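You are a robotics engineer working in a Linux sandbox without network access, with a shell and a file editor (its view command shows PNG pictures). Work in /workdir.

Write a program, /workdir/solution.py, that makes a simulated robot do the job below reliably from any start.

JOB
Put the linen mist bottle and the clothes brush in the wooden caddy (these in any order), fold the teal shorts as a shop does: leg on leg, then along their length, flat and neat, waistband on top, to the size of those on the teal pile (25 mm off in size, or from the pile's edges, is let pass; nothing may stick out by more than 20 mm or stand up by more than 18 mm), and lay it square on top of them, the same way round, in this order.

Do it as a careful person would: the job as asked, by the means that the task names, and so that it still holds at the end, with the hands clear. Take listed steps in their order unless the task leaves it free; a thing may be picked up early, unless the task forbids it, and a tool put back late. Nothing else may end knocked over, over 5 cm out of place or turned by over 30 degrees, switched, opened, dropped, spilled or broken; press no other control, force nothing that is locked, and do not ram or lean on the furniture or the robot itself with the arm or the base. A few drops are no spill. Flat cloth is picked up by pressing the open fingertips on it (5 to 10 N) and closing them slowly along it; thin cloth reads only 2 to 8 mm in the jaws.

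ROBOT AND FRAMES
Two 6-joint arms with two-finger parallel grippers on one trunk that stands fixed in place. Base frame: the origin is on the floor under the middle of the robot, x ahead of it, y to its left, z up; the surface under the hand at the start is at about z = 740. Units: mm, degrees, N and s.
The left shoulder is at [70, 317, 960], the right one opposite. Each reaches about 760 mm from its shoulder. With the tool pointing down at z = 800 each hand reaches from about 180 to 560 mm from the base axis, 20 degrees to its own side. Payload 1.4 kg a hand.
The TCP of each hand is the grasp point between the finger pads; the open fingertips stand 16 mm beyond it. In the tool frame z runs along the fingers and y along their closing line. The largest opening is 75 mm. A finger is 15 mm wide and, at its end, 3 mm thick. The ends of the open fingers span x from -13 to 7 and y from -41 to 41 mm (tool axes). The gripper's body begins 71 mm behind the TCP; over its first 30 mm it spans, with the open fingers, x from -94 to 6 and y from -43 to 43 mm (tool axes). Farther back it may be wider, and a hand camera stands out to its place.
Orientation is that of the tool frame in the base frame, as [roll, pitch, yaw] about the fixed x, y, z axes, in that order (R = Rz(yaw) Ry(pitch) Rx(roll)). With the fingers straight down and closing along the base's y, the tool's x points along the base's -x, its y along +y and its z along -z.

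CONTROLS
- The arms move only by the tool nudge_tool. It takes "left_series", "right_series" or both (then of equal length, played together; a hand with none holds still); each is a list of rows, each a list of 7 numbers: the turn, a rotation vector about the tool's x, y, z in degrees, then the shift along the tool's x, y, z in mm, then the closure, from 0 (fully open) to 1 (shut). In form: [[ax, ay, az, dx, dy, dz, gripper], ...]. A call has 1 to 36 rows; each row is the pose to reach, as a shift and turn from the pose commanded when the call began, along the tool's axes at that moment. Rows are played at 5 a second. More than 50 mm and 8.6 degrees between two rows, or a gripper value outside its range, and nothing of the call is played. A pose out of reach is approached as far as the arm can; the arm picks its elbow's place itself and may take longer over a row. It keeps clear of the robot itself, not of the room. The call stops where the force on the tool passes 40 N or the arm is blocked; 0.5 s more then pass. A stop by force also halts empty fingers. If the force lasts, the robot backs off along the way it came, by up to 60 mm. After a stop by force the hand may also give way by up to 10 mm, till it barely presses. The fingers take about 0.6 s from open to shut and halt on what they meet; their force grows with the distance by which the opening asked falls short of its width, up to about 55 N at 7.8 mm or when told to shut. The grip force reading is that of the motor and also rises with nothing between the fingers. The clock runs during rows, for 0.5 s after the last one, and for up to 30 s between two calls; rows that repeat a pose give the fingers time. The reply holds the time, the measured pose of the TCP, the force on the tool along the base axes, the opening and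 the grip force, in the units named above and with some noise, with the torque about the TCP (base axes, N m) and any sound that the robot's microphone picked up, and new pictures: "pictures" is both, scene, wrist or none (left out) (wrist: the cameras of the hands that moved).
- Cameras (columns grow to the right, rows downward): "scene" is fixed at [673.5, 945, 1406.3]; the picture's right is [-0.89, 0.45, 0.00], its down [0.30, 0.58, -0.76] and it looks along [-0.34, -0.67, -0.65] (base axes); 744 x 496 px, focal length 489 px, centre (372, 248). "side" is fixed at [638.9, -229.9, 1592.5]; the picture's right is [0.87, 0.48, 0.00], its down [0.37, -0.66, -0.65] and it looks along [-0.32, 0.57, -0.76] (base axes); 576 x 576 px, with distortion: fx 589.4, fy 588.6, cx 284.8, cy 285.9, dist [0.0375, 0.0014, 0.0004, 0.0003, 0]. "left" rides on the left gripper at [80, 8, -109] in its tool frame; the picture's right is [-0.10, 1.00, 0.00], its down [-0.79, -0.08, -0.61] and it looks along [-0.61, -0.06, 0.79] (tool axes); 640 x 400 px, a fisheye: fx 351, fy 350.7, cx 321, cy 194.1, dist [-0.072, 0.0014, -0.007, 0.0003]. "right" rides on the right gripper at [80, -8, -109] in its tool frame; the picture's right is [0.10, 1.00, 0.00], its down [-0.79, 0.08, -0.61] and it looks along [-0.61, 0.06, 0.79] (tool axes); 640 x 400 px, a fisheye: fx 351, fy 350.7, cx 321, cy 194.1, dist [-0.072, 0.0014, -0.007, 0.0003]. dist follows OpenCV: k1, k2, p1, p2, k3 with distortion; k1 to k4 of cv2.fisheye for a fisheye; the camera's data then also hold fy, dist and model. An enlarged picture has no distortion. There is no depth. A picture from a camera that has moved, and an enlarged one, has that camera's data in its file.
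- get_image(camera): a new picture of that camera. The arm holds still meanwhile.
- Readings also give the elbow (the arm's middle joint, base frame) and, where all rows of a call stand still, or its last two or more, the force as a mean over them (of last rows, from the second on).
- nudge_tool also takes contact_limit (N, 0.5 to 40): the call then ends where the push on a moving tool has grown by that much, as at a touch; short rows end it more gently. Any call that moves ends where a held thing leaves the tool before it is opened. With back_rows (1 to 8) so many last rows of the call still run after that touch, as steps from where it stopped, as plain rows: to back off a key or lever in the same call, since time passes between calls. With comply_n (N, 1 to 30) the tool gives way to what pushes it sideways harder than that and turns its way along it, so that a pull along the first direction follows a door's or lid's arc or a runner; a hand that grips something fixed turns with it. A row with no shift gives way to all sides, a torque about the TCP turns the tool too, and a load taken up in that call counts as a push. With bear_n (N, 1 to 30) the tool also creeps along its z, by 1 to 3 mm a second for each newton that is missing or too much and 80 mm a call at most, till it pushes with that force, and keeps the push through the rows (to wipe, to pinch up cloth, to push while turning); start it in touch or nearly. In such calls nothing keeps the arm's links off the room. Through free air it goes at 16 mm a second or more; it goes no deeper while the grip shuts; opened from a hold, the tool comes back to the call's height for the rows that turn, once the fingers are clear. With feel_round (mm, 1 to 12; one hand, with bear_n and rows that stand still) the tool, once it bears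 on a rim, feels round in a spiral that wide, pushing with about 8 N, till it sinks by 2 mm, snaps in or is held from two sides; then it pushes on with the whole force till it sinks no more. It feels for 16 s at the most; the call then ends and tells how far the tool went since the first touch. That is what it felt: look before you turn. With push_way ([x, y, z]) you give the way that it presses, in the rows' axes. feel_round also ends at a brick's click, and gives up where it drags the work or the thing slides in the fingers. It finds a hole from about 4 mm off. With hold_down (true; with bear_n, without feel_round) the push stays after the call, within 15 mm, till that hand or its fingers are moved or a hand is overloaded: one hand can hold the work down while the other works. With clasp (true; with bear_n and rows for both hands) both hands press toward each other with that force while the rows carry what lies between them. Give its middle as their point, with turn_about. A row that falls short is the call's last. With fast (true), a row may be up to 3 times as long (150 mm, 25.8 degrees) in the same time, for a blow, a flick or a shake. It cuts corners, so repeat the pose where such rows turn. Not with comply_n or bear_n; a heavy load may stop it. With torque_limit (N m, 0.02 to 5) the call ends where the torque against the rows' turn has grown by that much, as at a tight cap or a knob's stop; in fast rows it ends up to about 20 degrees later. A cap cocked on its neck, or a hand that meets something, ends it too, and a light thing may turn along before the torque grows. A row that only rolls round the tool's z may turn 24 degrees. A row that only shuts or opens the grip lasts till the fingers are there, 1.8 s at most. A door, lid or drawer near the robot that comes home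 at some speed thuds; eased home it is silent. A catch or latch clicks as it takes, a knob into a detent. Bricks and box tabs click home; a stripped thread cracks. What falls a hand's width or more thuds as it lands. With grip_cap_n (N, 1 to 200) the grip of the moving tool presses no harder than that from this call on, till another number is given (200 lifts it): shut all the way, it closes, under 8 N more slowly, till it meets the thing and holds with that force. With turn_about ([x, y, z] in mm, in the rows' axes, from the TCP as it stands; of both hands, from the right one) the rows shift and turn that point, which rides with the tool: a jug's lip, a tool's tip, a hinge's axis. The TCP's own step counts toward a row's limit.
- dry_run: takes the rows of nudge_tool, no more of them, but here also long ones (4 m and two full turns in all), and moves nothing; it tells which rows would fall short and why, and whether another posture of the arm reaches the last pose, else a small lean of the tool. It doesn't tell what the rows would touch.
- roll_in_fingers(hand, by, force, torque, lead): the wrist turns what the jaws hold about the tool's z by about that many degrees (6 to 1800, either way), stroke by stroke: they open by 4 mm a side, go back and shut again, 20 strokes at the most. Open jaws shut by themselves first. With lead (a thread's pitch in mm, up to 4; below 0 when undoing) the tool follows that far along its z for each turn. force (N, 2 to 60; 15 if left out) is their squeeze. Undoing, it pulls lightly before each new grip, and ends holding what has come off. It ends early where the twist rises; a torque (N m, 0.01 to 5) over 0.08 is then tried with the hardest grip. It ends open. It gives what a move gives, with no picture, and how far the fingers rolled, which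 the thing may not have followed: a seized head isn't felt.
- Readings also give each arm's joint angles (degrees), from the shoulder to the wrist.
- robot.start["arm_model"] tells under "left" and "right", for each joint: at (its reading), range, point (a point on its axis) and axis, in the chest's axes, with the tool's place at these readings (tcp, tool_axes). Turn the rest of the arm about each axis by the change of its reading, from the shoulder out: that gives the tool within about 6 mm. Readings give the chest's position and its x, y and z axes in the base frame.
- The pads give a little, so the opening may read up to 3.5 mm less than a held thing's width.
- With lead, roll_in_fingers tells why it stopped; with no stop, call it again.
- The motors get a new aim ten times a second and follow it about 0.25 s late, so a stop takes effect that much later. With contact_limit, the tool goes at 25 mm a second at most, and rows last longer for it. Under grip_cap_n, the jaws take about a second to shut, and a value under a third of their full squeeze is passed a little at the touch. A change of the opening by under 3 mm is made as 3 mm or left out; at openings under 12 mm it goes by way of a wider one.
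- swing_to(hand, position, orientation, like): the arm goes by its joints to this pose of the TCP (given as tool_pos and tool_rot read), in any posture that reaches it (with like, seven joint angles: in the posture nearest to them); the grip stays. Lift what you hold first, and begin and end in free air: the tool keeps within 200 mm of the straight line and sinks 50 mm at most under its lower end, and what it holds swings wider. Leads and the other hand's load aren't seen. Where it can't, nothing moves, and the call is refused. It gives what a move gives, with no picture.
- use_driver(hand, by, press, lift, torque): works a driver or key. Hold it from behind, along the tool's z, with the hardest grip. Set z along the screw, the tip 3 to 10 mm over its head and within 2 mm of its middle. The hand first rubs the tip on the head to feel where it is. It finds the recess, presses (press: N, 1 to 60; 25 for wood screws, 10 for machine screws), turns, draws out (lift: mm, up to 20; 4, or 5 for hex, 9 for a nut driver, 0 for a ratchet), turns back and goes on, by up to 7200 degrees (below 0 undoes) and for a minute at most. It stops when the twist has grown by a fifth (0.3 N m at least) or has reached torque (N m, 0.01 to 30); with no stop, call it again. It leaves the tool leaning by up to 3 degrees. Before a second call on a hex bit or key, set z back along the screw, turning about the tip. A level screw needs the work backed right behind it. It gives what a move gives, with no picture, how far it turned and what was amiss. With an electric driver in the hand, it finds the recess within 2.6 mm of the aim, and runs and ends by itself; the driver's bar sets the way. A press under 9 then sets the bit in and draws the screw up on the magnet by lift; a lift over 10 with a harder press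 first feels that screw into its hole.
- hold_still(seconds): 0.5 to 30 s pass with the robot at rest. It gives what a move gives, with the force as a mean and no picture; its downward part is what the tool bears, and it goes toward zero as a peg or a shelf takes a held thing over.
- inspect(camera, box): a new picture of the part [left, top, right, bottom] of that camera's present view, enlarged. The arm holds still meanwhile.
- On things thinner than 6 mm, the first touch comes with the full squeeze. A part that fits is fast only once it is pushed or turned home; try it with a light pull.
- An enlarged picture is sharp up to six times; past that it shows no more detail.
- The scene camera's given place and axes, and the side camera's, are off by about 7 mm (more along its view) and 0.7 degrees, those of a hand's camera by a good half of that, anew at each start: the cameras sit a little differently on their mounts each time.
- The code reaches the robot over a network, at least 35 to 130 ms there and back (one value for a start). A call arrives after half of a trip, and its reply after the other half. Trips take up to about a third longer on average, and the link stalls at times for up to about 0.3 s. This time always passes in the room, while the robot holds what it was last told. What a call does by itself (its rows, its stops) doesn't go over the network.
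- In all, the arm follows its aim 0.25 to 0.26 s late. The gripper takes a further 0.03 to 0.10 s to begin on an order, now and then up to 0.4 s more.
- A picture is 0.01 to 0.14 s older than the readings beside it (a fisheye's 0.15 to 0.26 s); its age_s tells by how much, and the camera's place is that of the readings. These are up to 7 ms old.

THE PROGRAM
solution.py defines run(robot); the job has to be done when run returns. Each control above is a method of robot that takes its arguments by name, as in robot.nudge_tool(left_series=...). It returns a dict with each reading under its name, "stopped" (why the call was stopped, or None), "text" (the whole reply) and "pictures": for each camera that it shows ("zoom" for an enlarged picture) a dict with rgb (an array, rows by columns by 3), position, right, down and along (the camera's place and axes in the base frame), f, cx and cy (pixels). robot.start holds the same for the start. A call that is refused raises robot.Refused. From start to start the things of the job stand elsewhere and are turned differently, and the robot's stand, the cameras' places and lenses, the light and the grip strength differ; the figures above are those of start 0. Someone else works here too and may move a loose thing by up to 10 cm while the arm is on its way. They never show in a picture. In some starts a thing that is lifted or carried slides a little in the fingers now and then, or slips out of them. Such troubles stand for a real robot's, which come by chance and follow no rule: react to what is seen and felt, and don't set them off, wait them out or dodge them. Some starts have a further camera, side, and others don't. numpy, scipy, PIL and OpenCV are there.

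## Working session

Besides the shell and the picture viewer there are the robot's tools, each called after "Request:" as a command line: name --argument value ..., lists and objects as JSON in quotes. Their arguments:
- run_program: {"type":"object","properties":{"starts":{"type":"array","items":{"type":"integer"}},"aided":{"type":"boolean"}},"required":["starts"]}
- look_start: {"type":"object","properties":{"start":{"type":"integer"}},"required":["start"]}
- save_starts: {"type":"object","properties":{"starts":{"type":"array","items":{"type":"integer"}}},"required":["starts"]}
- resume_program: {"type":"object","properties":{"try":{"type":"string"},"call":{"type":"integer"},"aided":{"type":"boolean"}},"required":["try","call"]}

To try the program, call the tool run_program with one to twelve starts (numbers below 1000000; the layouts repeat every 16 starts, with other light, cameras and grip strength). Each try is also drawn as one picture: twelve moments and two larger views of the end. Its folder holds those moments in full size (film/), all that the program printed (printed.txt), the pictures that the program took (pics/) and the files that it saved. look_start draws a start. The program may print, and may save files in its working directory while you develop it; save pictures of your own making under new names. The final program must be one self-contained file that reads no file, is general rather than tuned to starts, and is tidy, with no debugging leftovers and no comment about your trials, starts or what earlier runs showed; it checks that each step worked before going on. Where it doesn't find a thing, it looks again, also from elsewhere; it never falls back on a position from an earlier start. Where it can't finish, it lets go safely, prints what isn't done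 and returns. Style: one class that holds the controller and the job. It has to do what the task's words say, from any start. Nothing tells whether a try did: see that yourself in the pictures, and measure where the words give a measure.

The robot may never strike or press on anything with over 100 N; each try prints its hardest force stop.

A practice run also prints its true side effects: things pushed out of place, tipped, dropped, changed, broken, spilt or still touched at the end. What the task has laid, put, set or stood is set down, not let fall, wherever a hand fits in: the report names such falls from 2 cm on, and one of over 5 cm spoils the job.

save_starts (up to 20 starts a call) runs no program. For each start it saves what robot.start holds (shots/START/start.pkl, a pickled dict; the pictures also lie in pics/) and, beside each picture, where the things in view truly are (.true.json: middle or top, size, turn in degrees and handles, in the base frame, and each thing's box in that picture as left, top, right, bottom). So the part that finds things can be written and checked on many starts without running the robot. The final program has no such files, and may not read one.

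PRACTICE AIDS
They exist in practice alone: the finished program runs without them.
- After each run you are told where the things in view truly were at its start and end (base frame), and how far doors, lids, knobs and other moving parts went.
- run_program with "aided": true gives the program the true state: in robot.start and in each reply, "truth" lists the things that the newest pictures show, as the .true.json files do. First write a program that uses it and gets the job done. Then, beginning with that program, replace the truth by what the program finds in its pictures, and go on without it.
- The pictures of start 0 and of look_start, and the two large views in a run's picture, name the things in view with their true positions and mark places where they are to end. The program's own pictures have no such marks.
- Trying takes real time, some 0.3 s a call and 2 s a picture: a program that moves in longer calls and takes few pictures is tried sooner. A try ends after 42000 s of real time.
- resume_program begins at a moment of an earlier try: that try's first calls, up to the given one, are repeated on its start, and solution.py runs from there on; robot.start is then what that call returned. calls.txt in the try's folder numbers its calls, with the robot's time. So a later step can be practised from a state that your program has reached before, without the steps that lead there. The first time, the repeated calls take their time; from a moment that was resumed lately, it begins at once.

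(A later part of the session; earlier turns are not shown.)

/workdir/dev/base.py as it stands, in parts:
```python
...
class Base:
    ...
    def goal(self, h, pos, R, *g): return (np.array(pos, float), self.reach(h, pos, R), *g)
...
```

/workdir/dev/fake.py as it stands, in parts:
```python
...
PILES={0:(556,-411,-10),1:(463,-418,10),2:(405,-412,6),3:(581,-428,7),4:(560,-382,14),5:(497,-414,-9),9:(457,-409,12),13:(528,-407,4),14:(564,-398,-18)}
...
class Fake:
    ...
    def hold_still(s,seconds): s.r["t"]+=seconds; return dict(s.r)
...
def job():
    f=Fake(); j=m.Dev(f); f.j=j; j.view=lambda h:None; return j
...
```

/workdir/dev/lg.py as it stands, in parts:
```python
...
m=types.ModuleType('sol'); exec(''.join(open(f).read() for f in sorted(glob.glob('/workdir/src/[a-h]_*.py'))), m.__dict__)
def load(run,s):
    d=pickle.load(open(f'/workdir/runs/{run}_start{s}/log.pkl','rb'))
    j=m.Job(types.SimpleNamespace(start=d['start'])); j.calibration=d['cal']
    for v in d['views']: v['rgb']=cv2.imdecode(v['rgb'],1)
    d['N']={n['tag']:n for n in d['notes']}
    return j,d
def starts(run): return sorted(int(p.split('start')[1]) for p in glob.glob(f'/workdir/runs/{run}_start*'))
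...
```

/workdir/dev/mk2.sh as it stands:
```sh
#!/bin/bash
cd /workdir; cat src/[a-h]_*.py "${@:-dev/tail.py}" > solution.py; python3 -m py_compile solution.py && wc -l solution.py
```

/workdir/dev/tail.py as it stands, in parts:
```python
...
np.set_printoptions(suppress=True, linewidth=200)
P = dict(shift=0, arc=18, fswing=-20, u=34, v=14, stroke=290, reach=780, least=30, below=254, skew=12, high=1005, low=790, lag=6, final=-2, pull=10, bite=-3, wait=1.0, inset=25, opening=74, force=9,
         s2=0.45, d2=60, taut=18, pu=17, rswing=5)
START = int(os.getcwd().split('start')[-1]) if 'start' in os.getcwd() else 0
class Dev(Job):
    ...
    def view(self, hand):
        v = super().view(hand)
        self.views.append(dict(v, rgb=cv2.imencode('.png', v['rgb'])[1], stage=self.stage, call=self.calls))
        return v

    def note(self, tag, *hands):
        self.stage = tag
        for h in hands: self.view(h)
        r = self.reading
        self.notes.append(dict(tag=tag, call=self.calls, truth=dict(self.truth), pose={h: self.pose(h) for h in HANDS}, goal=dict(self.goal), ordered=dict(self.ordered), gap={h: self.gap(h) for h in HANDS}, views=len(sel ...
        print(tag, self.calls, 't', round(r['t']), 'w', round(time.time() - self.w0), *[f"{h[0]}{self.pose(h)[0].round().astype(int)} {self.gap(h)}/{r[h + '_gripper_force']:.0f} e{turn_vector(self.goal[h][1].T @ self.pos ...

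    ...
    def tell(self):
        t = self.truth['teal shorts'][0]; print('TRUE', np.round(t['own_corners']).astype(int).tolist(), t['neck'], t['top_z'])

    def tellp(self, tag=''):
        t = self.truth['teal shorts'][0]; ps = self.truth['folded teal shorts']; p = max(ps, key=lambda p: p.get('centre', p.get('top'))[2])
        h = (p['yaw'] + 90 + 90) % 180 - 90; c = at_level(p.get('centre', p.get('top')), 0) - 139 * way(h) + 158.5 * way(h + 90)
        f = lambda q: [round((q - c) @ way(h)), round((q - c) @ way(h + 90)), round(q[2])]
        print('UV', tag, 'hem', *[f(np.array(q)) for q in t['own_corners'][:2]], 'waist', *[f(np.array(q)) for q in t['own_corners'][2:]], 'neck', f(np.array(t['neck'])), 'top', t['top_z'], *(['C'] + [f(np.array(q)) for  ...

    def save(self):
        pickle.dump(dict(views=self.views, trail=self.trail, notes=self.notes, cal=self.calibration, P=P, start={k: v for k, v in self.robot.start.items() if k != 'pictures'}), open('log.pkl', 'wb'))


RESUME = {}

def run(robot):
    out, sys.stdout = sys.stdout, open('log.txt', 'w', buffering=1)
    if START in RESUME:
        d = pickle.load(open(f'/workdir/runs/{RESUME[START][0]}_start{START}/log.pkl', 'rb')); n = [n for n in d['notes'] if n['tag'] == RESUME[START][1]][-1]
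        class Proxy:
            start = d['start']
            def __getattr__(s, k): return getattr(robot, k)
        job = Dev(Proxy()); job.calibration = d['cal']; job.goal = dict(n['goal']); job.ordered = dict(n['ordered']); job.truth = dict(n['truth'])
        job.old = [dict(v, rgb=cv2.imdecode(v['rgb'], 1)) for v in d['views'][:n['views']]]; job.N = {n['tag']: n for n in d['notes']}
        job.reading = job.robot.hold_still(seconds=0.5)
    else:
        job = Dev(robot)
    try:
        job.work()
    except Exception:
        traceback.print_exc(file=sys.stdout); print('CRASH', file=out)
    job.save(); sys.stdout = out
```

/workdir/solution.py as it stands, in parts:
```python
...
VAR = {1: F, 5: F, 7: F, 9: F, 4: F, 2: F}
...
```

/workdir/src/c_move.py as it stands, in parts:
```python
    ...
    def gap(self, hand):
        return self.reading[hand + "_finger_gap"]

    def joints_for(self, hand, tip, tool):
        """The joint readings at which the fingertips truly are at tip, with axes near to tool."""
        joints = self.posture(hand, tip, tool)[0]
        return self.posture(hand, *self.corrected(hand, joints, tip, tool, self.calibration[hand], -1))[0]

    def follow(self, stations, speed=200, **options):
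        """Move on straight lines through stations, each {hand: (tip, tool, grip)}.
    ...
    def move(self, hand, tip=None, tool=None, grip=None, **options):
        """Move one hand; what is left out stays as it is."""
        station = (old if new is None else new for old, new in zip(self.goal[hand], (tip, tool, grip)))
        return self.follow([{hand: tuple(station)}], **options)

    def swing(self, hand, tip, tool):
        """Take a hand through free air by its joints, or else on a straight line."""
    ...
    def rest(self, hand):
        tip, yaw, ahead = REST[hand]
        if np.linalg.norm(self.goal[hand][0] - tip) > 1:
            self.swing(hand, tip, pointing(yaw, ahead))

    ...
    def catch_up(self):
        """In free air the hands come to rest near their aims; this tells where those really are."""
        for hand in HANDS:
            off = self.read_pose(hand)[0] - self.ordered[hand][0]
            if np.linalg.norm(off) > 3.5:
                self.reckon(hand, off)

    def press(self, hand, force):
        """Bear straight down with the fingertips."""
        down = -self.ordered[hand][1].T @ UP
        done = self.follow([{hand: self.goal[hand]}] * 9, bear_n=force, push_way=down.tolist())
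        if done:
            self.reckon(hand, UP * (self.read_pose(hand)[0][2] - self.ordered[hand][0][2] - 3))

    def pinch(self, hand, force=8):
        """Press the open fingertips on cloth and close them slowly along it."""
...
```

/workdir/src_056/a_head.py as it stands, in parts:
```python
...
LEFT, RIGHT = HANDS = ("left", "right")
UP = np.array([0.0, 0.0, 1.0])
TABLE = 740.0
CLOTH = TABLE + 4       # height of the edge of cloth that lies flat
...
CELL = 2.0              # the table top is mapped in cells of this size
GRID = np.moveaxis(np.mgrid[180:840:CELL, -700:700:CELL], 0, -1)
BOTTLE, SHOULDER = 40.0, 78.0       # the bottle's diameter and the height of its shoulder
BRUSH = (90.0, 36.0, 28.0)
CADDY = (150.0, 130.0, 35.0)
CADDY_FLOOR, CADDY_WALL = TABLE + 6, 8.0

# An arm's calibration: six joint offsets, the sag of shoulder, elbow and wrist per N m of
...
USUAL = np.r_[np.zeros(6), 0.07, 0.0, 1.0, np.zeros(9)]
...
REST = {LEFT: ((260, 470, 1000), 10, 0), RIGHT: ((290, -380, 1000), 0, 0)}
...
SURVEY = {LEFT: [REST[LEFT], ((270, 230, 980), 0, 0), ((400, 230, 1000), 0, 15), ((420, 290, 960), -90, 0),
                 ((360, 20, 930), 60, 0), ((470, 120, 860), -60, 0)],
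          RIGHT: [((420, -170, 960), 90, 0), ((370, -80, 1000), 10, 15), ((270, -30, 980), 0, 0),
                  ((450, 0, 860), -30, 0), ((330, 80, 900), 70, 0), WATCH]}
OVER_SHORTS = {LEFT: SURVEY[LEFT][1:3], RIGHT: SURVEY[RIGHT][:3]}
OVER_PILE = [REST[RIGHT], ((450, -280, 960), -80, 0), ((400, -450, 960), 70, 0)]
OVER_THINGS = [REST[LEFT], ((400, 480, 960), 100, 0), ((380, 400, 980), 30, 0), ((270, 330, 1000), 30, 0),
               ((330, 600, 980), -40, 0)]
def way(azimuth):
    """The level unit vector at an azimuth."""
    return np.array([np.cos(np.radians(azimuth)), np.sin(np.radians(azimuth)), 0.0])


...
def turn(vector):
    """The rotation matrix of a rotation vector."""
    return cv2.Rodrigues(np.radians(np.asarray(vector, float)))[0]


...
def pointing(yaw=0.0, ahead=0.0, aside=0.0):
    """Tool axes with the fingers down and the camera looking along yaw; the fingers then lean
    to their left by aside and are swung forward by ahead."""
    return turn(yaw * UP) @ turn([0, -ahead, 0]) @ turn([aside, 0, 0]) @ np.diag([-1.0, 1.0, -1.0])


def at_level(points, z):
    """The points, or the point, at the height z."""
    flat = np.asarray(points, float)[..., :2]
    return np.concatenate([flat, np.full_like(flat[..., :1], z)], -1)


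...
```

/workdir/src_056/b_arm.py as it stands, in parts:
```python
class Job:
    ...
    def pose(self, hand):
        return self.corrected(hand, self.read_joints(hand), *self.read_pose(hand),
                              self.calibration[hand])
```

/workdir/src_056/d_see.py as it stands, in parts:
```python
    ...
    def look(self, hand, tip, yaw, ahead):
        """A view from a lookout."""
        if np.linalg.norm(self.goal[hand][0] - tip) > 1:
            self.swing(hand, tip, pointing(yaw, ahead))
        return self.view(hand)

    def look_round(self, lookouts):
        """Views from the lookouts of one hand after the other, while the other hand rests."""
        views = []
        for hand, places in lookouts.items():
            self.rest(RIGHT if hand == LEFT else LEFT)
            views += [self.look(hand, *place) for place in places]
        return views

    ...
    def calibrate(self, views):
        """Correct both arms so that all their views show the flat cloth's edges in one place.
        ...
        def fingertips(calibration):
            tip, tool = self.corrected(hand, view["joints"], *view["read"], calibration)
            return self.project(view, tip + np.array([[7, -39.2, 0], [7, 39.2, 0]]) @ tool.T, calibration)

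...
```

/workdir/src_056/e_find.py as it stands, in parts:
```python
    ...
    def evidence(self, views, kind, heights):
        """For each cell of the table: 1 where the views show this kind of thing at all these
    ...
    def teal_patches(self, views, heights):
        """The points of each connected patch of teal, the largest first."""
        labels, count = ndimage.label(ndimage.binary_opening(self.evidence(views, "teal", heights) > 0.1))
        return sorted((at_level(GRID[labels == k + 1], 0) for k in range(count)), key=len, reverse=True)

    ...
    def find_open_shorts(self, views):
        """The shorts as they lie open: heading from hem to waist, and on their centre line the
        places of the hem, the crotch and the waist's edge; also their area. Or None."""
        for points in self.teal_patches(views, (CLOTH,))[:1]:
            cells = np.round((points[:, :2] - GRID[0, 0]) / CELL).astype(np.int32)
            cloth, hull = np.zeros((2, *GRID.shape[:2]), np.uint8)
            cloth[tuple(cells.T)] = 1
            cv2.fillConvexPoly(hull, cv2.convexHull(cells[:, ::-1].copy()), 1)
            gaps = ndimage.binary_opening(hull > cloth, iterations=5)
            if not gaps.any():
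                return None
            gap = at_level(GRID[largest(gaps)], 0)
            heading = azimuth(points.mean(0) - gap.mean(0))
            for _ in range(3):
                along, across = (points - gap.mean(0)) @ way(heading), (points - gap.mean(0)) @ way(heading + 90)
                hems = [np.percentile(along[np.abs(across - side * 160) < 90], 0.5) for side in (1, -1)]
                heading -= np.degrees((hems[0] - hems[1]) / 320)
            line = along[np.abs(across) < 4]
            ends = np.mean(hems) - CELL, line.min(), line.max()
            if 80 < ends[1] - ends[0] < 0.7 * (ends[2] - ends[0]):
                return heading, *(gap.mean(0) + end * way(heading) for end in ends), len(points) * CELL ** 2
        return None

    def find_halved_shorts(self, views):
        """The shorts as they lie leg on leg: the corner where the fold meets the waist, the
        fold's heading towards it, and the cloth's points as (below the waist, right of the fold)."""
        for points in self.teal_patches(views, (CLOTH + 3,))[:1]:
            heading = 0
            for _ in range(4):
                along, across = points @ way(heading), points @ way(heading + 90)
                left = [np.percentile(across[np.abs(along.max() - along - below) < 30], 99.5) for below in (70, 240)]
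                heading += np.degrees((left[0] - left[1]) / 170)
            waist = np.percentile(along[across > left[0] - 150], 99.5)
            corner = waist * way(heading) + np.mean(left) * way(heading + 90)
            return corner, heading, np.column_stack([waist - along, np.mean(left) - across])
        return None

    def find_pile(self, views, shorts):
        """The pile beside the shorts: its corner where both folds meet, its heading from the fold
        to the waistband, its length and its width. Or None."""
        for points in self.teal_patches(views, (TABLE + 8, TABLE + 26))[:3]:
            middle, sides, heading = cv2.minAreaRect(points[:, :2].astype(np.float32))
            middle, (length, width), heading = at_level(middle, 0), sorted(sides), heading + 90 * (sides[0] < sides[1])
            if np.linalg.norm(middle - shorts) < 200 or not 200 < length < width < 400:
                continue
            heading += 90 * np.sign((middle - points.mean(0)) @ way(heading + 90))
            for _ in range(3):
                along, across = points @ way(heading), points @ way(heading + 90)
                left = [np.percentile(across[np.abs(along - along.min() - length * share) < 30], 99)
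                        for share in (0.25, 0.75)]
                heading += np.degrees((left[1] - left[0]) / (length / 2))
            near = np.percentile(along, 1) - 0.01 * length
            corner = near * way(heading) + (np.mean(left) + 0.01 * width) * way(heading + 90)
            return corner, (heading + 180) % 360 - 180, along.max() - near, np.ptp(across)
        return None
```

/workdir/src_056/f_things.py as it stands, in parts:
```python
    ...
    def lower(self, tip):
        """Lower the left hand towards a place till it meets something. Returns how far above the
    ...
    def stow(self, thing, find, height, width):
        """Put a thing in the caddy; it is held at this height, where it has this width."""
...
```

```bash
cd /workdir; cp -r src src_057; cat > src/g_fold.py <<'EOF'

    # ---- the shorts ----

    def search(self, name, find, lookouts):
        """Find something from its lookouts, or else from further ones. Returns it and the views."""
        for places in (lookouts, ALL_OVER):
            views = self.look_round(places)
            found = find(views)
            if found:
                return found, views
        raise RuntimeError(f"no {name} found")

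    def carry(self, stations, **options):
        """Follow stations with cloth in the fingers; check that they got there and still hold it."""
        for _ in range(3):
            done = self.follow(stations, **options)
            if min(self.gap(hand) for hand in stations[-1]) < 1.5:
                raise RuntimeError("the shorts slipped from the fingers")
            off = [max(np.linalg.norm(self.goal[hand][0] - tip) for hand, (tip, _, _) in station.items())
                   for station in stations]
            if done or off[-1] < 25:
                return
            stations = stations[min(np.argmin(off) + 1, len(stations) - 1):]
        raise RuntimeError("the hands are blocked")

    def take_cloth(self, hand, start, grip, force, least):
        """Pinch cloth from this place above it, and again harder till the jaws hold that much."""
        for more in (0, 2, 4, 6):
            self.move(hand, start, grip=grip)
            self.pinch(hand, force + more)
            # Cloth reads the thinner the harder it is squeezed.
            if self.gap(hand) + 0.035 * self.reading[hand + "_gripper_force"] > least:
                return
            self.move(hand, grip=grip)
        raise RuntimeError("the shorts could not be pinched")

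    def take_crotch(self):
        """Lift the crotch with the left hand, which stands the inner edges of both legs face to
        face. Returns the shorts as they were found."""
        for _ in range(3):
            shorts, views = self.search("open shorts", self.find_open_shorts, OVER_SHORTS)
            heading, _, crotch, _ = shorts
            self.rest(RIGHT)
            self.look(LEFT, at_level(crotch - 60 * way(heading), TABLE + 130), heading, 0)
            if not self.cloth_moved(views, self.view(LEFT), crotch):
                self.move(LEFT, at_level(crotch + 20 * way(heading), TABLE + 75))
                return shorts
        raise RuntimeError("the shorts do not lie still")

    def take_centre_line(self, shorts):
        """Get the left hand on the middle of the waistband and the right one on both inner seams."""
        heading, hem, crotch, waist = shorts
        ahead, left = way(heading), way(heading + 90)
        seam, slanted, reaching = hem + 77 * ahead, pointing(heading - 10, 0, 38), pointing(heading, 42)
        self.swing(RIGHT, at_level(seam - 62 * left, TABLE + 106), slanted)

        # Lifting the crotch stands the inner edges of both legs face to face.
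        self.take_cloth(LEFT, at_level(crotch + 20 * ahead, TABLE + 16), 0.42, 8, 4)
        self.carry([{LEFT: (at_level(crotch + 50 * ahead, TABLE + 83), pointing(heading, -6), 1)}], speed=100)
        self.catch_up()
        for aside, height in ((-3, 26), (3, 18), (-12, 14)):
            self.follow([{RIGHT: (at_level(seam - 24 * left, TABLE + 76), slanted, 0.15)},
                         {RIGHT: (at_level(seam + aside * left, TABLE + height), slanted, 0.15)}], speed=150)
            self.move(RIGHT, grip=1)
            if self.gap(RIGHT) > 2.4:
                break
            self.move(RIGHT, grip=0.15)
        else:
            raise RuntimeError("the inner seams could not be gripped")

        self.move(LEFT, at_level(crotch + 45 * ahead, TABLE + 42), pointing(heading, -6, -10), speed=150)
        self.move(LEFT, grip=0.6)
        self.follow([{LEFT: (at_level(crotch + 60 * ahead + 8 * left, TABLE + 85), pointing(heading, -6, -18), 0.6)},
                     {LEFT: (at_level(crotch + 130 * ahead + 15 * left, TABLE + 115), pointing(heading, 0, -15), 0.25)},
                     {LEFT: (at_level(waist - 62 * ahead, TABLE + 98), reaching, 0.25)}], speed=170)
        self.take_cloth(LEFT, at_level(waist - 22 * ahead, TABLE + 23), 0.25, 8, 4.5)

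    def fold_leg_on_leg(self):
        """Take the shorts by their centre line, let both legs hang together and lay them down."""
        shorts = heading, hem, _, waist = self.reach_for_shorts()
        self.take_centre_line(shorts)
        span = np.linalg.norm(waist - hem) - 58

        def held(tip, yaw, roll=30, slack=0, slant=0, droop=-4):
            level = np.sqrt((span - slack) ** 2 - droop ** 2)
            return {RIGHT: (tip, pointing(yaw, 0, slant), 1),
                    LEFT: (tip + level * way(yaw) - droop * UP, turn(-roll * way(yaw)) @ pointing(yaw, 42), 1)}

        self.carry([held(at_level(hem + 62 * way(heading), TABLE + 59), heading, 10, 7, 32)], speed=150)
        self.catch_up()

        # A brisk, nearly level start makes the hanging ends trail as they touch the table.
        stroke = [held(np.array([270 + y / 10, y, TABLE + z]), yaw, slant=slant, droop=droop)
                  for y, z, yaw, slant, droop in ((-170, 315, 18, 0, 65), (-170, 280, 18, 0, 77), (-60, 255, 18, 0, 77),
                                                  (50, 220, 18, 7, 75), (130, 135, 15.5, 14, 38),
                                                  (190, 65, 13, 14, 13), (235, 16, 11, 12, -4))]
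        self.carry([held(np.array([262, 20, TABLE + 174]), 12, 30, 0, 12), stroke[0]])
        self.reading = self.robot.hold_still(seconds=1.5)
        self.carry(stroke[1:2], speed=60)
        self.carry(stroke[2:], speed=700, fast=True)
        self.release(0.55, {LEFT: ([0, 25, 35], [0, 40, 70], [-10, 40, 140]),
                            RIGHT: ([0, 18, 25], [0, 5, 60], [-10, -50, 130])})

    def release(self, grip, ways, speed=200):
        """Open both hands this far, draw them off the cloth by these shifts and open them fully."""
        self.follow([{hand: (*self.goal[hand][:2], grip) for hand in HANDS}])
        self.follow([{hand: (self.goal[hand][0] + shift, self.goal[hand][1], grip) for hand, shift in zip(ways, shifts)}
                     for shifts in zip(*ways.values())], speed=speed)
        self.follow([{hand: (*self.goal[hand][:2], 0) for hand in HANDS}])

    def pleat(self, hand, spot, heading, swing, least):
        """Pinch the cloth up into a pleat that runs across the heading. Returns where it is held."""
        yaw = heading - 90
        while self.joints_for(hand, at_level(spot, TABLE), pointing(yaw, swing))[5] > self.arms[hand]["range"][5, 1] - 8:
            yaw += 2
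        self.swing(hand, at_level(spot, TABLE + 80), pointing(yaw, swing))
        self.take_cloth(hand, at_level(spot, TABLE + 28), 0.01, 9, least)
        return self.pose(hand)[0]

    def plan_stroke(self, end, heading, span):
        """How the left hand comes to its place on the pile, within the reach of both arms: the
        start of its stroke, the stroke's azimuth, and how far to the right of the place it stops."""
        def within(hand, point, reach):
            return np.linalg.norm((point - self.arms[hand]["points"][0])[:2]) < reach

        for stroke in range(290, 220, -10):
            for short in range(SHORT, -1, -5):
                stop = end + 10 * way(heading) - short * way(heading + 90)
                for yaw in heading + np.arange(30, 66, 3):
                    start = stop + stroke * way(yaw)
                    if within(LEFT, stop, 748) and within(LEFT, start, 750) and within(RIGHT, start - span * way(yaw + 90), 780):
                        return start, stop, yaw, short
        raise RuntimeError("the pile is out of reach")

    def fold_onto_pile(self, halved, pile):
        """Take the shorts by both ends of the cross fold, let the halves hang together, lay them
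        down aslant over the pile's corner with the waistband on top, and turn them square."""
        corner, heading, cloth = halved
        ahead, left = way(heading), way(heading + 90)
        below = FOLDED[0] - BELOW
        width = np.percentile(cloth[np.abs(cloth[:, 0] - below) < 6, 1], 99)
        tip = self.pleat(LEFT, corner - below * ahead - 22 * left, heading, 40, 4)
        other = self.pleat(RIGHT, corner - (below + SKEW) * ahead - (width - 25) * left, heading, -25, 6.8)
        span = np.linalg.norm((tip - other)[:2]) + 18

        def held(tip, yaw, height, rolls=(30, 30), swing=5):
            tip = at_level(tip, TABLE + height)
            tools = [turn(-roll * way(yaw + 90)) @ pointing(yaw - 90, lean) for roll, lean in zip(rolls, (42, swing))]
            return {LEFT: (tip, tools[0], 1), RIGHT: (tip - span * way(yaw + 90), tools[1], 1)}

        self.carry([held(tip, heading, 80, (0, 0), -20)], speed=150)
        self.catch_up()
        lifted = held(tip + 70 * ahead - 60 * left, heading, 240, (15, 15), 0)

        corner, heading = pile
        ahead, left = way(heading), way(heading + 90)
        end = corner + END[0] * ahead - END[1] * left
        start, stop, yaw, short = self.plan_stroke(end, heading, span)
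        roll = np.interp(stop[0], [290, 350], [5, 25])      # near the trunk the left hand stays upright
        self.carry([lifted, held(start, yaw, 265)])
        self.reading = self.robot.hold_still(seconds=1)
        self.carry([held(start + share * (stop - start), yaw, np.interp(share, [0, 0.45, 1], [265, 205, 50]),
                         (np.interp(share, [0.5, 1], [30, roll]), 30))
                    for share in np.linspace(0, 1, 15)[1:]], speed=230)

        # The cloth trails in the turn. A shift to the left at its end, or else a turn too far, squares it.
        last = heading + FINAL - np.interp(short, [0, 55], [5, 1])
        self.carry([held(stop + np.interp(now - last, [0, ARC], [short, 0]) * left, now, 48, (roll, 30),
                         np.interp(now - last, [0, 25], [-20, 5]))
                    for now in np.linspace(yaw, last, int((yaw - last) / 3.2) + 2)[1:]])
        self.carry([held(end, heading + FINAL, 48, (roll, 30), -20)], speed=100)
        self.release(0.7, {LEFT: (35 * UP - 15 * ahead + 30 * left, 110 * UP - 15 * ahead + 100 * left),
                           RIGHT: (40 * UP - 28 * ahead, 110 * UP - 40 * ahead)}, speed=120)
        self.rest(LEFT)

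    def flatten(self, pile):
        """Press the folds and seams of the shorts on the pile flat with the shut fingertips."""
        corner, heading = pile
        tool = pointing(heading)
        for along, across in CREASES:
            spot = corner + along * way(heading) - across * way(heading + 90)
            self.follow([{RIGHT: (at_level(tip, TABLE + height), tool, 1)}
                         for tip, height in ((self.goal[RIGHT][0], 95), (spot, 95), (spot, 55))])
            self.press(RIGHT, 12)
        self.move(RIGHT, at_level(spot, TABLE + 160))
        self.move(RIGHT, grip=0)
EOF
python3 - <<'EOF'
import re
p='/workdir/src/g_fold.py'; s=open(p).read()
s=s.replace('''    def take_crotch(self):
        """Lift the crotch with the left hand, which stands the inner edges of both legs face to
        face. Returns the shorts as they were found."""
''','''    def reach_for_shorts(self):
        """Find the open shorts and bring the left hand over their crotch. Returns them if a last
        look on the way shows them still there."""
''')
s=s.replace('''            self.look(LEFT, at_level(crotch - 60 * way(heading), TABLE + 130), heading, 0)
            if not self.cloth_moved(views, self.view(LEFT), crotch):
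''','''            close = self.look(LEFT, at_level(crotch - 40 * way(heading), TABLE + 130), heading, 0)
            if not self.cloth_moved(views, close, crotch):
''')
open(p,'w').write(s)
EOF
grep -h "^calib\|disagree" runs/05*/log.txt | head -3; cat dev/off.py
```

```text
import pickle, sys, time, numpy as np, types
def build(*parts):
    m=types.ModuleType('sol'); exec(''.join(open('/workdir/src/'+p).read() for p in parts), m.__dict__); return m
def offline(m,s,run='030'):
    V,am,chest=pickle.load(open(f'/workdir/runs/{run}_start{s}/views.pkl','rb'))
    st=pickle.load(open(f'/workdir/shots/{s%16}/start.pkl','rb')); st['arm_model']=am; st['chest position']=chest
    j=m.Job(types.SimpleNamespace(start=st)); views=[]
    for h,q,pos,rot,p in V:
        if h=='scene': continue
        T=m.Rotation.from_euler('xyz',rot,degrees=True).as_matrix()
        views.append(dict(p,hand=h,joints=q,read=(np.array(pos)+16*T[:,2],T)))
    return j,views
np.set_printoptions(suppress=True,linewidth=200)
```

```bash
cd /workdir; cat > src/h_run.py <<'EOF'

    # ---- the job ----

    def survey(self):
        for _ in range(2):
            self.calibration = {hand: USUAL.copy() for hand in HANDS}
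            if self.calibrate(self.look_round(SURVEY)) < 1.5:
                return
        raise RuntimeError("the views of the hand cameras do not agree")

    def fill_caddy(self):
        self.survey()
        self.rest(RIGHT)
        self.stow("bottle", self.find_bottle, TABLE + 72, BOTTLE)
        self.stow("brush", self.find_brush, TABLE + 21, BRUSH[1])

    def fold_and_stack(self):
        halved, _ = self.search("shorts lying leg on leg", self.find_halved_shorts, OVER_SHORTS)
        pile, _ = self.search("teal pile", lambda views: self.find_pile(views, halved[0]), OVER_PILE)
        self.fold_onto_pile(halved, pile)
        self.flatten(pile)
        overhang, _ = self.search("teal pile", lambda views: self.find_overhang(views, pile), OVER_PILE)
        if max(overhang) > 20:
            raise RuntimeError(f"the shorts stick out by {max(overhang):.0f} mm")

    def let_all_go(self):
        """Lower what the hands hold, open them and raise them."""
        shut = [hand for hand in HANDS if self.goal[hand][2] == 1 and self.gap(hand) > 1.5]
        if LEFT in shut and self.gap(LEFT) > 20:
            self.lower(at_level(self.goal[LEFT][0], TABLE))
        elif shut:
            self.follow([{hand: (at_level(tip, min(tip[2], TABLE + 50)), tool, 1)
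                          for hand, (tip, tool, _) in self.goal.items() if hand in shut}], speed=100)
        self.release(0.3, {hand: [UP * max(TABLE + 190 - self.goal[hand][0][2], 0)] for hand in HANDS})

    def work(self):
        steps = {"the bottle and the brush put in the caddy": self.fill_caddy,
                 "the shorts folded leg on leg": self.fold_leg_on_leg,
                 "the shorts folded along their length and laid square on the pile": self.fold_and_stack}
        try:
            for name, step in list(steps.items()):
                step()
                del steps[name]
        except (RuntimeError, self.robot.Refused) as trouble:
            print(f"Stopped: {trouble}. Not done: {'; '.join(steps)}.")
            self.let_all_go()
        for hand in HANDS:
            self.rest(hand)


def run(robot):
    Job(robot).work()
EOF
python3 - <<'EOF'
p='/workdir/src/a_head.py'; s=open(p).read()
s=s.replace('''CADDY_FLOOR, CADDY_WALL = TABLE + 6, 8.0
''','''CADDY_WALL = 8.0
FOLDED = (278.0, 317.0)             # length and width of folded shorts
SHORT, BELOW, SKEW, END, FINAL, ARC = 55, 18, 7, (30, 15), -3, 18
# Where folded shorts bulge: this far from the cross fold, and this far from the centre fold.
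CREASES = ([(16, across) for across in range(265, 0, -40)] + [(52, across) for across in range(25, 260, 44)]
           + [(85, 253), (118, 245), (150, 233), (185, 215), (220, 195), (255, 187)]
           + [(along, 20) for along in range(250, 60, -40)])
''')
s=s.replace('''OVER_PILE = [REST[RIGHT], ((450, -280, 960), -80, 0), ((400, -450, 960), 70, 0)]
''','''OVER_PILE = {RIGHT: [REST[RIGHT], ((450, -280, 960), -80, 0), ((400, -450, 960), 70, 0)]}
ALL_OVER = {LEFT: SURVEY[LEFT], RIGHT: SURVEY[RIGHT] + OVER_PILE[RIGHT] + [((330, -600, 1000), -20, 10)]}
''')
open(p,'w').write(s)

p='/workdir/src/e_find.py'; s=open(p).read()
s=s.replace('''        places of the hem, the crotch and the waist's edge; also their area. Or None."""''','''        places of the hem, the crotch and the waist's edge. Or None."""''')
s=s.replace(''' for end in ends), len(points) * CELL ** 2''',''' for end in ends)''')
s=s.replace('''        fold's heading towards it, and the cloth's points as (below the waist, right of the fold)."""''','''        fold's heading towards it, and the cloth's points as (below the waist, right of the fold).
        None if no cloth has that shape."""''')
s=s.replace('''            return corner, heading, np.column_stack([waist - along, np.mean(left) - across])
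''','''            cloth = np.column_stack([waist - along, np.mean(left) - across])
            if cloth[:, 0].max() > 1.5 * FOLDED[0] and abs(np.ptp(cloth[:, 1]) - FOLDED[1]) < 45:
                return corner, heading, cloth
''')
s=s.replace('''        """The pile beside the shorts: its corner where both folds meet, its heading from the fold
        to the waistband, its length and its width. Or None."""''','''        """The pile beside the shorts: its corner where both folds meet and its heading from the
        fold to the waistband. Or None."""''')
s=s.replace('''not 200 < length < width < 400:''','''np.abs(np.subtract((length, width), FOLDED)).max() > 45:''')
s=s.replace('''            return corner, (heading + 180) % 360 - 180, along.max() - near, np.ptp(across)
        return None
''','''            return corner, (heading + 180) % 360 - 180
        return None

    def find_overhang(self, views, pile):
        """How far cloth reaches beyond the near, far, left and right edge of the pile. Or None."""
        corner, heading = pile
        for points in self.teal_patches(views, (TABLE + 26, TABLE + 40))[:1]:
            near, far = np.percentile((points - corner) @ way(heading), [0.2, 99.8])
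            right, left = np.percentile((points - corner) @ way(heading + 90), [0.2, 99.8])
            return -near, far - FOLDED[0], left, -right - FOLDED[1]
        return None

    def cloth_moved(self, views, view, place):
        """Tells whether a new view shows the cloth round a place otherwise than the earlier ones."""
        before, now = (self.evidence(some, "teal", (CLOTH,)) for some in (views, [view]))
        differs = (before * now < -0.5) & (np.linalg.norm(GRID - place[:2], axis=-1) < 220)
        return ndimage.binary_erosion(differs, iterations=4).any()
''')
open(p,'w').write(s)

p='/workdir/src/f_things.py'; s=open(p).read()
import re
s=re.sub(r'\n +print\([^\n]*\)(?=\n)','',s)
s=re.sub(r'\n +self\.note\([^\n]*(?=\n)','',s)
open(p,'w').write(s)
EOF
diff src/f_things.py src_057/f_things.py; grep -n CADDY_FLOOR src/*
cat > dev/t24.py <<'EOF'
from lg import *
for s in starts('057'):
    j,d=load('057',s); V=d['views']; N=d['N']
    j.calibration={h:m.USUAL.copy() for h in m.HANDS}; dis=j.calibrate(V[:12])
    hv=j.find_halved_shorts(V[N['halved']['views']-5:N['halved']['views']])
    pl=j.find_pile(V[N['pile']['views']-3:N['pile']['views']],hv[0])
    print(s,round(dis,2),np.ptp(hv[2],axis=0).round(),np.round(np.hstack(pl),1),np.round(j.find_overhang(V[-3:],pl)),np.round(j.find_overhang(V[N['pile']['views']-3:N['pile']['views']],pl)))
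EOF
cd dev; python3 t24.py
```

```text
34a35
>         print("   watch", shift, spin)
86a88
>         self.note("before"); print("   again", again, both)
108a111
>             print("   lower", round(above, 1), (self.reading["stopped"] or "")[50:130])
131a135
>             self.note("over")
134a139
>         self.note("down")
147a153
>             self.note(thing); print("   found", found, self.caddy, self.bottle)
153a160
>             print("   hold", round(yaw), round(lean))
0 0.72 [495. 308.] [ 441.3 -237.3    0.    -8.8] [  6. -12.  10.  -8.] [ 244. -100.  543. -546.]
1 0.85 [497. 308.] [ 301.2 -294.2    0.    11. ] [  2.  -3.   2. -10.] [  -7.  183.  543. -618.]
2 0.92 [501. 312.] [ 248.7 -273.2    0.     5.9] [ 0.  3.  1. -5.] [ -33.  198.  537. -596.]
3 0.84 [496. 308.] [ 424.6 -291.1    0.     7.9] [  5. -21.   1.  -4.] [ 138.   33.  572. -636.]
4 0.81 [491. 305.] [ 385.3 -267.3    0.    14.9] [  5.   3.  11. -10.] [  53.  129.  521. -593.]
5 0.81 [496. 310.] [ 382.5 -240.6    0.    -8.1] [ 2.  0.  3. -8.] [ 182.  -40.  549. -558.]
7 0.9 [497. 309.] [ 319.  -222.5    0.    -9.9] [ 2.  2.  3. -7.] [ 128.   10.  553. -566.]
9 0.68 [498. 311.] [ 292.  -285.3    0.    12.6] [ 4. -1.  0. -5.] [ -18.  213.  532. -597.]
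10 0.95 [483. 310.] [ 272.1 -252.     0.    -3.2] [18. -8. 13. -9.] [  39.  100.  557. -584.]
12 0.88 [498. 315.] [ 371.1 -244.5    0.     7.7] [ 11. -15.  -0.  -8.] [  97.   80.  519. -583.]
14 0.74 [495. 312.] [ 478.2 -210.     0.   -16.6] [  7. -22.  -1.  -8.] [ 313. -194.  517. -498.]
```

```bash
cd /workdir; sed -i 's/self.look_round(SURVEY)) < 1.5/self.look_round(SURVEY)) < 1.6/' src/h_run.py; cp dev/tail.py dev/tail_057.py; python3 - <<'EOF'
p='/workdir/dev/tail.py'; s=open(p).read()
a=s.index("P = dict("); b=s.index("START =")
s=s[:a]+"P = {}\n"+s[b:]
a=s.index("    def save(self):")
s=s[:a]+'''    def carry(self, stations, **k):
        super().carry(stations, **k)
        tag = self.tags.pop(0) if self.tags else None
        if tag in ('laid2', 'swung', 'turned'): self.robot.get_image(camera='right')
        if tag: self.note(tag)
        if tag in ('laid2', 'swung', 'turned') and self.truth: self.tellp(tag)

    def take_cloth(self, hand, *a):
        try: super().take_cloth(hand, *a)
        finally: self.note('pleat' if a[1] < 0.1 else 'pinch')

    def pinch(self, hand, force):
        super().pinch(hand, force); print('   pinched', hand, force, self.gap(hand), self.reading[hand + '_gripper_force'])

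    def fold_leg_on_leg(self):
        self.note('stowed'); self.tags = [None, 'both', None, 'hang', 'laid']; super().fold_leg_on_leg()

    def cloth_moved(self, *a):
        r = super().cloth_moved(*a); self.note('last'); print('   cloth moved', r); return r

    def search(self, name, *a):
        r = super().search(name, *a); self.note(name.split()[-1])
        print('   found', name, np.round(np.hstack(r[0][:2] if len(r[0]) == 3 else r[0]), 1))
        if name.endswith('leg') and self.truth: self.tell()
        return r

    def plan_stroke(self, end, heading, span):
        r = super().plan_stroke(end, heading, span)
        print('plan', end.round(), round(heading, 1), round(r[2] - heading), round(np.linalg.norm(r[0] - r[1])), r[3], 'span', round(span)); return r

    def fold_onto_pile(self, *a):
        self.tags = ['lifted', 'hang2', 'laid2', 'swung', 'turned']; super().fold_onto_pile(*a)

    def flatten(self, pile):
        self.tops = []
        if self.truth: self.robot.get_image(camera='right'); self.note('released'); self.tellp('released')
        super().flatten(pile); print('TOPS', *self.tops); self.tops = None

    def move(self, hand, *a, **k):
        return super().move(hand, *a, **k)

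    def press(self, hand, force):
        if self.tops is not None and self.truth and P.get('tops'):
            self.robot.get_image(camera='right'); self.tops.append(f"{self.truth['teal shorts'][0]['top_z'] - 800:.0f}")
        super().press(hand, force)

    def find_overhang(self, *a):
        self.note('end')
        if self.truth: self.tellp('end')
        return super().find_overhang(*a)

    def pick_up(self, views, find, middle, *a):
        r = super().pick_up(views, find, middle, *a); self.note('picked'); print('   pick', find.__name__, middle.round(), r); return r

    def set_down(self, *a):
        r = super().set_down(*a); self.note('set'); print('   set', r, self.caddy, self.bottle); return r

    def lower(self, tip):
        r = super().lower(tip); print('   lower', round(r, 1), self.gap(LEFT)); return r

    tags, tops = [], None

'''+s[a:]
s=s.replace("    def move(self, hand, *a, **k):\n        return super().move(hand, *a, **k)\n\n","")
s=s.replace("    try:\n        job.work()","    globals().update(VAR.get(START, {}))\n    try:\n        job.work()").replace("RESUME = {}","RESUME = {}; VAR = {}")
open(p,'w').write(s)
EOF
cat > dev/var.py <<'EOF'

P['tops'] = 1
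EOF
cat > dev/x5.py <<'EOF'

Dev.fill_caddy = Dev.survey
EOF
cat > dev/t15.py <<'EOF'
from fake import *
PILES.update({6:(537,-400,2),7:(429,-401,-9),8:(499,-414,6),10:(402,-417,-3),12:(528,-382,7)})
j=job()
for s in sorted(PILES):
    c,h=pile(s)[:2]; print(s,end=' ')
    try: j.plan_stroke(c+30*m.way(h)-15*m.way(h+90),h,228)
    except RuntimeError as e: print(e)
EOF
dev/mk2.sh dev/tail.py dev/var.py dev/x5.py; cd dev; python3 t15.py; python3 - <<'EOF'
import json,glob
for s in (11,15):
    for f in glob.glob(f'/workdir/shots/{s}/pics/*.true.json'):
        t=json.load(open(f)); t=t if isinstance(t,list) else t.get('things',t)
        print(s,[(x.get('centre'),x.get('yaw')) for x in t if x['name'].startswith('folded')])
EOF
```

```text
1151 solution.py
0 plan [ 474. -251.    0.] -10 57 290 55 span 228
1 plan [ 331. -296.    0.] 10 30 290 55 span 228
2 plan [ 282. -281.    0.] 6 30 290 55 span 228
3 plan [ 455. -299.    0.] 7 39 290 25 span 228
4 plan [ 420. -269.    0.] 14 30 290 55 span 228
5 plan [ 412. -255.    0.] -9 42 290 55 span 228
6 plan [ 423. -260.    0.] 2 36 290 55 span 228
7 plan [ 344. -242.    0.] -9 30 290 55 span 228
8 plan [ 376. -283.    0.] 6 30 290 55 span 228
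9 plan [ 321. -291.    0.] 12 30 290 55 span 228
10 plan [ 301. -268.    0.] -3 30 290 55 span 228
12 plan [ 402. -253.    0.] 7 30 290 55 span 228
13 plan [ 409. -271.    0.] 4 33 290 55 span 228
14 plan [ 505. -228.    0.] -18 60 250 55 span 228
11 []
11 []
11 []
11 []
15 []
15 []
15 []
15 []
```

```bash
cd /workdir; dev/mk2.sh dev/tail.py dev/var.py; python3 -m pyflakes solution.py 2>&1 | head; cd dev; cat > t25.py <<'EOF'
from fake import *
A=np.array
j=job(); j.gap=lambda h:max(8,j.reading[h+'_finger_gap']); j.robot.get_image=lambda **k:None
j.reach_for_shorts=lambda:(0,A([216,100,0.]),A([404,100,0.]),A([690,100,0.]))
t=time.process_time()
j.fold_leg_on_leg()
cloth=A([[a,b] for a in range(0,480,2) for b in range(0,276,2)])
for s in (0,14):
    j.fold_onto_pile((A([720,328,0.]),-1,cloth),pile(s)[:2])
j.flatten(pile(14)[:2]); print(j.reading['t'],time.process_time()-t)
j.let_all_go()
EOF
python3 t25.py
```

```text
1149 solution.py
python3.13: No module named pyflakes
stowed 0 t 0 w 0 l[315 464 935] 74.9/0 e[0 0 0] r[270  41 933] 74.9/0 e[0 0 0]
   pinched left 8 8 0.0
pinch 5 t 9 w 0 l[425 100 756] 8/0 e[0 0 0] r[293  38 846] 74.9/0 e[0 0 0]
   pinched left 8 8 0.0
pinch 15 t 23 w 0 l[669 100 766] 8/0 e[0 0 0] r[293  97 766] 8/0 e[0 0 0]
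both 16 t 24 w 0 l[687 100 806] 8/0 e[0 0 0] r[278 100 799] 8/0 e[0 0 0]
hang 19 t 29 w 1 l[642 -44 946] 8/0 e[ 1 -1  0] r[ 253 -170 1020] 8/0 e[-2 -8  0]Traceback (most recent call last):
  File "/workdir/dev/t25.py", line 6, in <module>
    j.fold_leg_on_leg()
    ~~~~~~~~~~~~~~~~~^^
  File "<string>", line 1079, in fold_leg_on_leg
  File "<string>", line 864, in fold_leg_on_leg
  File "<string>", line 1065, in carry
  File "<string>", line 780, in carry
  File "<string>", line 227, in follow
  File "<string>", line 1021, in call
  File "/workdir/dev/fake.py", line 20, in nudge_tool
    assert np.linalg.norm(np.diff(a[:,3:6],axis=0),axis=1).max()<=50,a
           ^^^^^^^^^^^^^^^^^^^^^^^^^^^^^^^^^^^^^^^^^^^^^^^^^^^^^^^^^
AssertionError: [[   0.            0.            0.            0.            0.            0.            0.        ]
 [  -1.01561058    0.40623476    0.55071497  -53.57057158  100.478938      6.59556635    1.        ]
 [  -1.20269318    0.27213313    0.9725707  -103.07796592  205.42760843   17.5738591     1.        ]
 [   0.12425153    1.49783642    2.8252276  -122.3911327   279.53523801   49.89451339    1.        ]
 [   1.47741131    2.78206624    4.57366804 -127.8274622   336.06068547   79.20937027    1.        ]
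 [   2.02117847    3.30463359    5.25853832 -129.6723302   356.44418313   89.28237301    1.        ]
 [   2.56501661    3.82719735    5.943355   -131.51871577  376.82571173   99.35813465    1.        ]]
```

```bash
cd /workdir/dev; sed -i 's/max()<=50,a/max()<=(150 if k.get("fast") else 50),a/' fake.py; python3 t25.py | cut -c1-150
```

```text
stowed 0 t 0 w 0 l[315 464 935] 74.9/0 e[0 0 0] r[270  41 933] 74.9/0 e[0 0 0]
   pinched left 8 8 0.0
pinch 5 t 9 w 0 l[425 100 756] 8/0 e[0 0 0] r[293  38 846] 74.9/0 e[0 0 0]
   pinched left 8 8 0.0
pinch 15 t 23 w 0 l[669 100 766] 8/0 e[0 0 0] r[293  97 766] 8/0 e[0 0 0]
both 16 t 24 w 0 l[687 100 806] 8/0 e[0 0 0] r[278 100 799] 8/0 e[0 0 0]
hang 19 t 29 w 1 l[642 -44 946] 8/0 e[ 1 -1  0] r[ 253 -170 1020] 8/0 e[-2 -8  0]
laid 20 t 31 w 1 l[702 314 763] 8/0 e[0 0 0] r[293 235 756] 8/0 e[-7 -6  1]
   pinched left 9 8 0.0
pleat 28 t 42 w 1 l[460 311 768] 8/0 e[0 0 0] r[283 185 886] 75.0/0 e[-4 -3  1]
   pinched right 9 8 0.1
pleat 33 t 50 w 1 l[460 311 768] 8/0 e[0 0 0] r[449  86 768] 8/0 e[0 0 0]
lifted 34 t 51 w 1 l[460 311 823] 8/0 e[0 0 0] r[455  67 823] 8/0 e[  6   2 -12]
plan [ 474. -251.    0.] -10 63 280 55 span 243
hang2 35 t 55 w 2 l[ 642  -83 1008] 8/0 e[ -3 -16   0] r[ 842 -235 1009] 8/0 e[-43 -52  -5]
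laid2 37 t 60 w 2 l[ 474 -306  793] 8/0 e[ 10 -26  -3] r[ 668 -453  793] 8/0 e[ -5 -17   1]
swung 38 t 64 w 2 l[ 483 -252  791] 8/0 e[-2 -1  0] r[ 425 -488  791] 8/0 e[0 0 0]
turned 39 t 65 w 2 l[ 473 -251  791] 8/0 e[0 0 0] r[ 419 -488  791] 8/0 e[0 0 0]
   pinched left 9 8 0.0
pleat 48 t 78 w 3 l[460 311 768] 8/0 e[0 0 0] r[ 379 -481  901] 75.0/0 e[0 0 0]
   pinched right 9 8 0.1
pleat 53 t 86 w 3 l[460 311 768] 8/0 e[0 0 0] r[449  86 768] 8/0 e[0 0 0]
lifted 54 t 88 w 3 l[460 311 823] 8/0 e[0 0 0] r[455  67 823] 8/0 e[  6   2 -12]
plan [ 505. -228.    0.] -18 60 240 55 span 243
hang2 55 t 92 w 3 l[ 675 -123 1008] 8/0 e[ -8 -25   1] r[ 845 -306 1006] 8/0 e[-47 -44   1]
laid2 57 t 97 w 4 l[ 497 -283  793] 8/0 e[  3 -19  -1] r[ 660 -464  793] 8/0 e[ -5 -11   1]
swung 58 t 101 w 4 l[ 514 -231  791] 8/0 e[-6 -2  1] r[ 423 -456  791] 8/0 e[0 0 0]
turned 59 t 102 w 4 l[ 505 -228  791] 8/0 e[-4 -1  1] r[ 417 -455  791] 8/0 e[0 0 0]
TOPS
204.90000000000015 6.4265897050000005
```

```bash
cd /workdir; sed -i 's/np.arange(30, 66, 3)/np.arange(30, 55, 3)/' src/g_fold.py; dev/mk2.sh dev/tail.py dev/var.py; cd dev; python3 t15.py | grep -E "^(0|3|5|14) "
```

```text
1149 solution.py
0 plan [ 474. -251.    0.] -10 54 280 55 span 228
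3 plan [ 455. -299.    0.] 7 39 290 25 span 228
5 plan [ 412. -255.    0.] -9 42 290 55 span 228
14 the pile is out of reach
```

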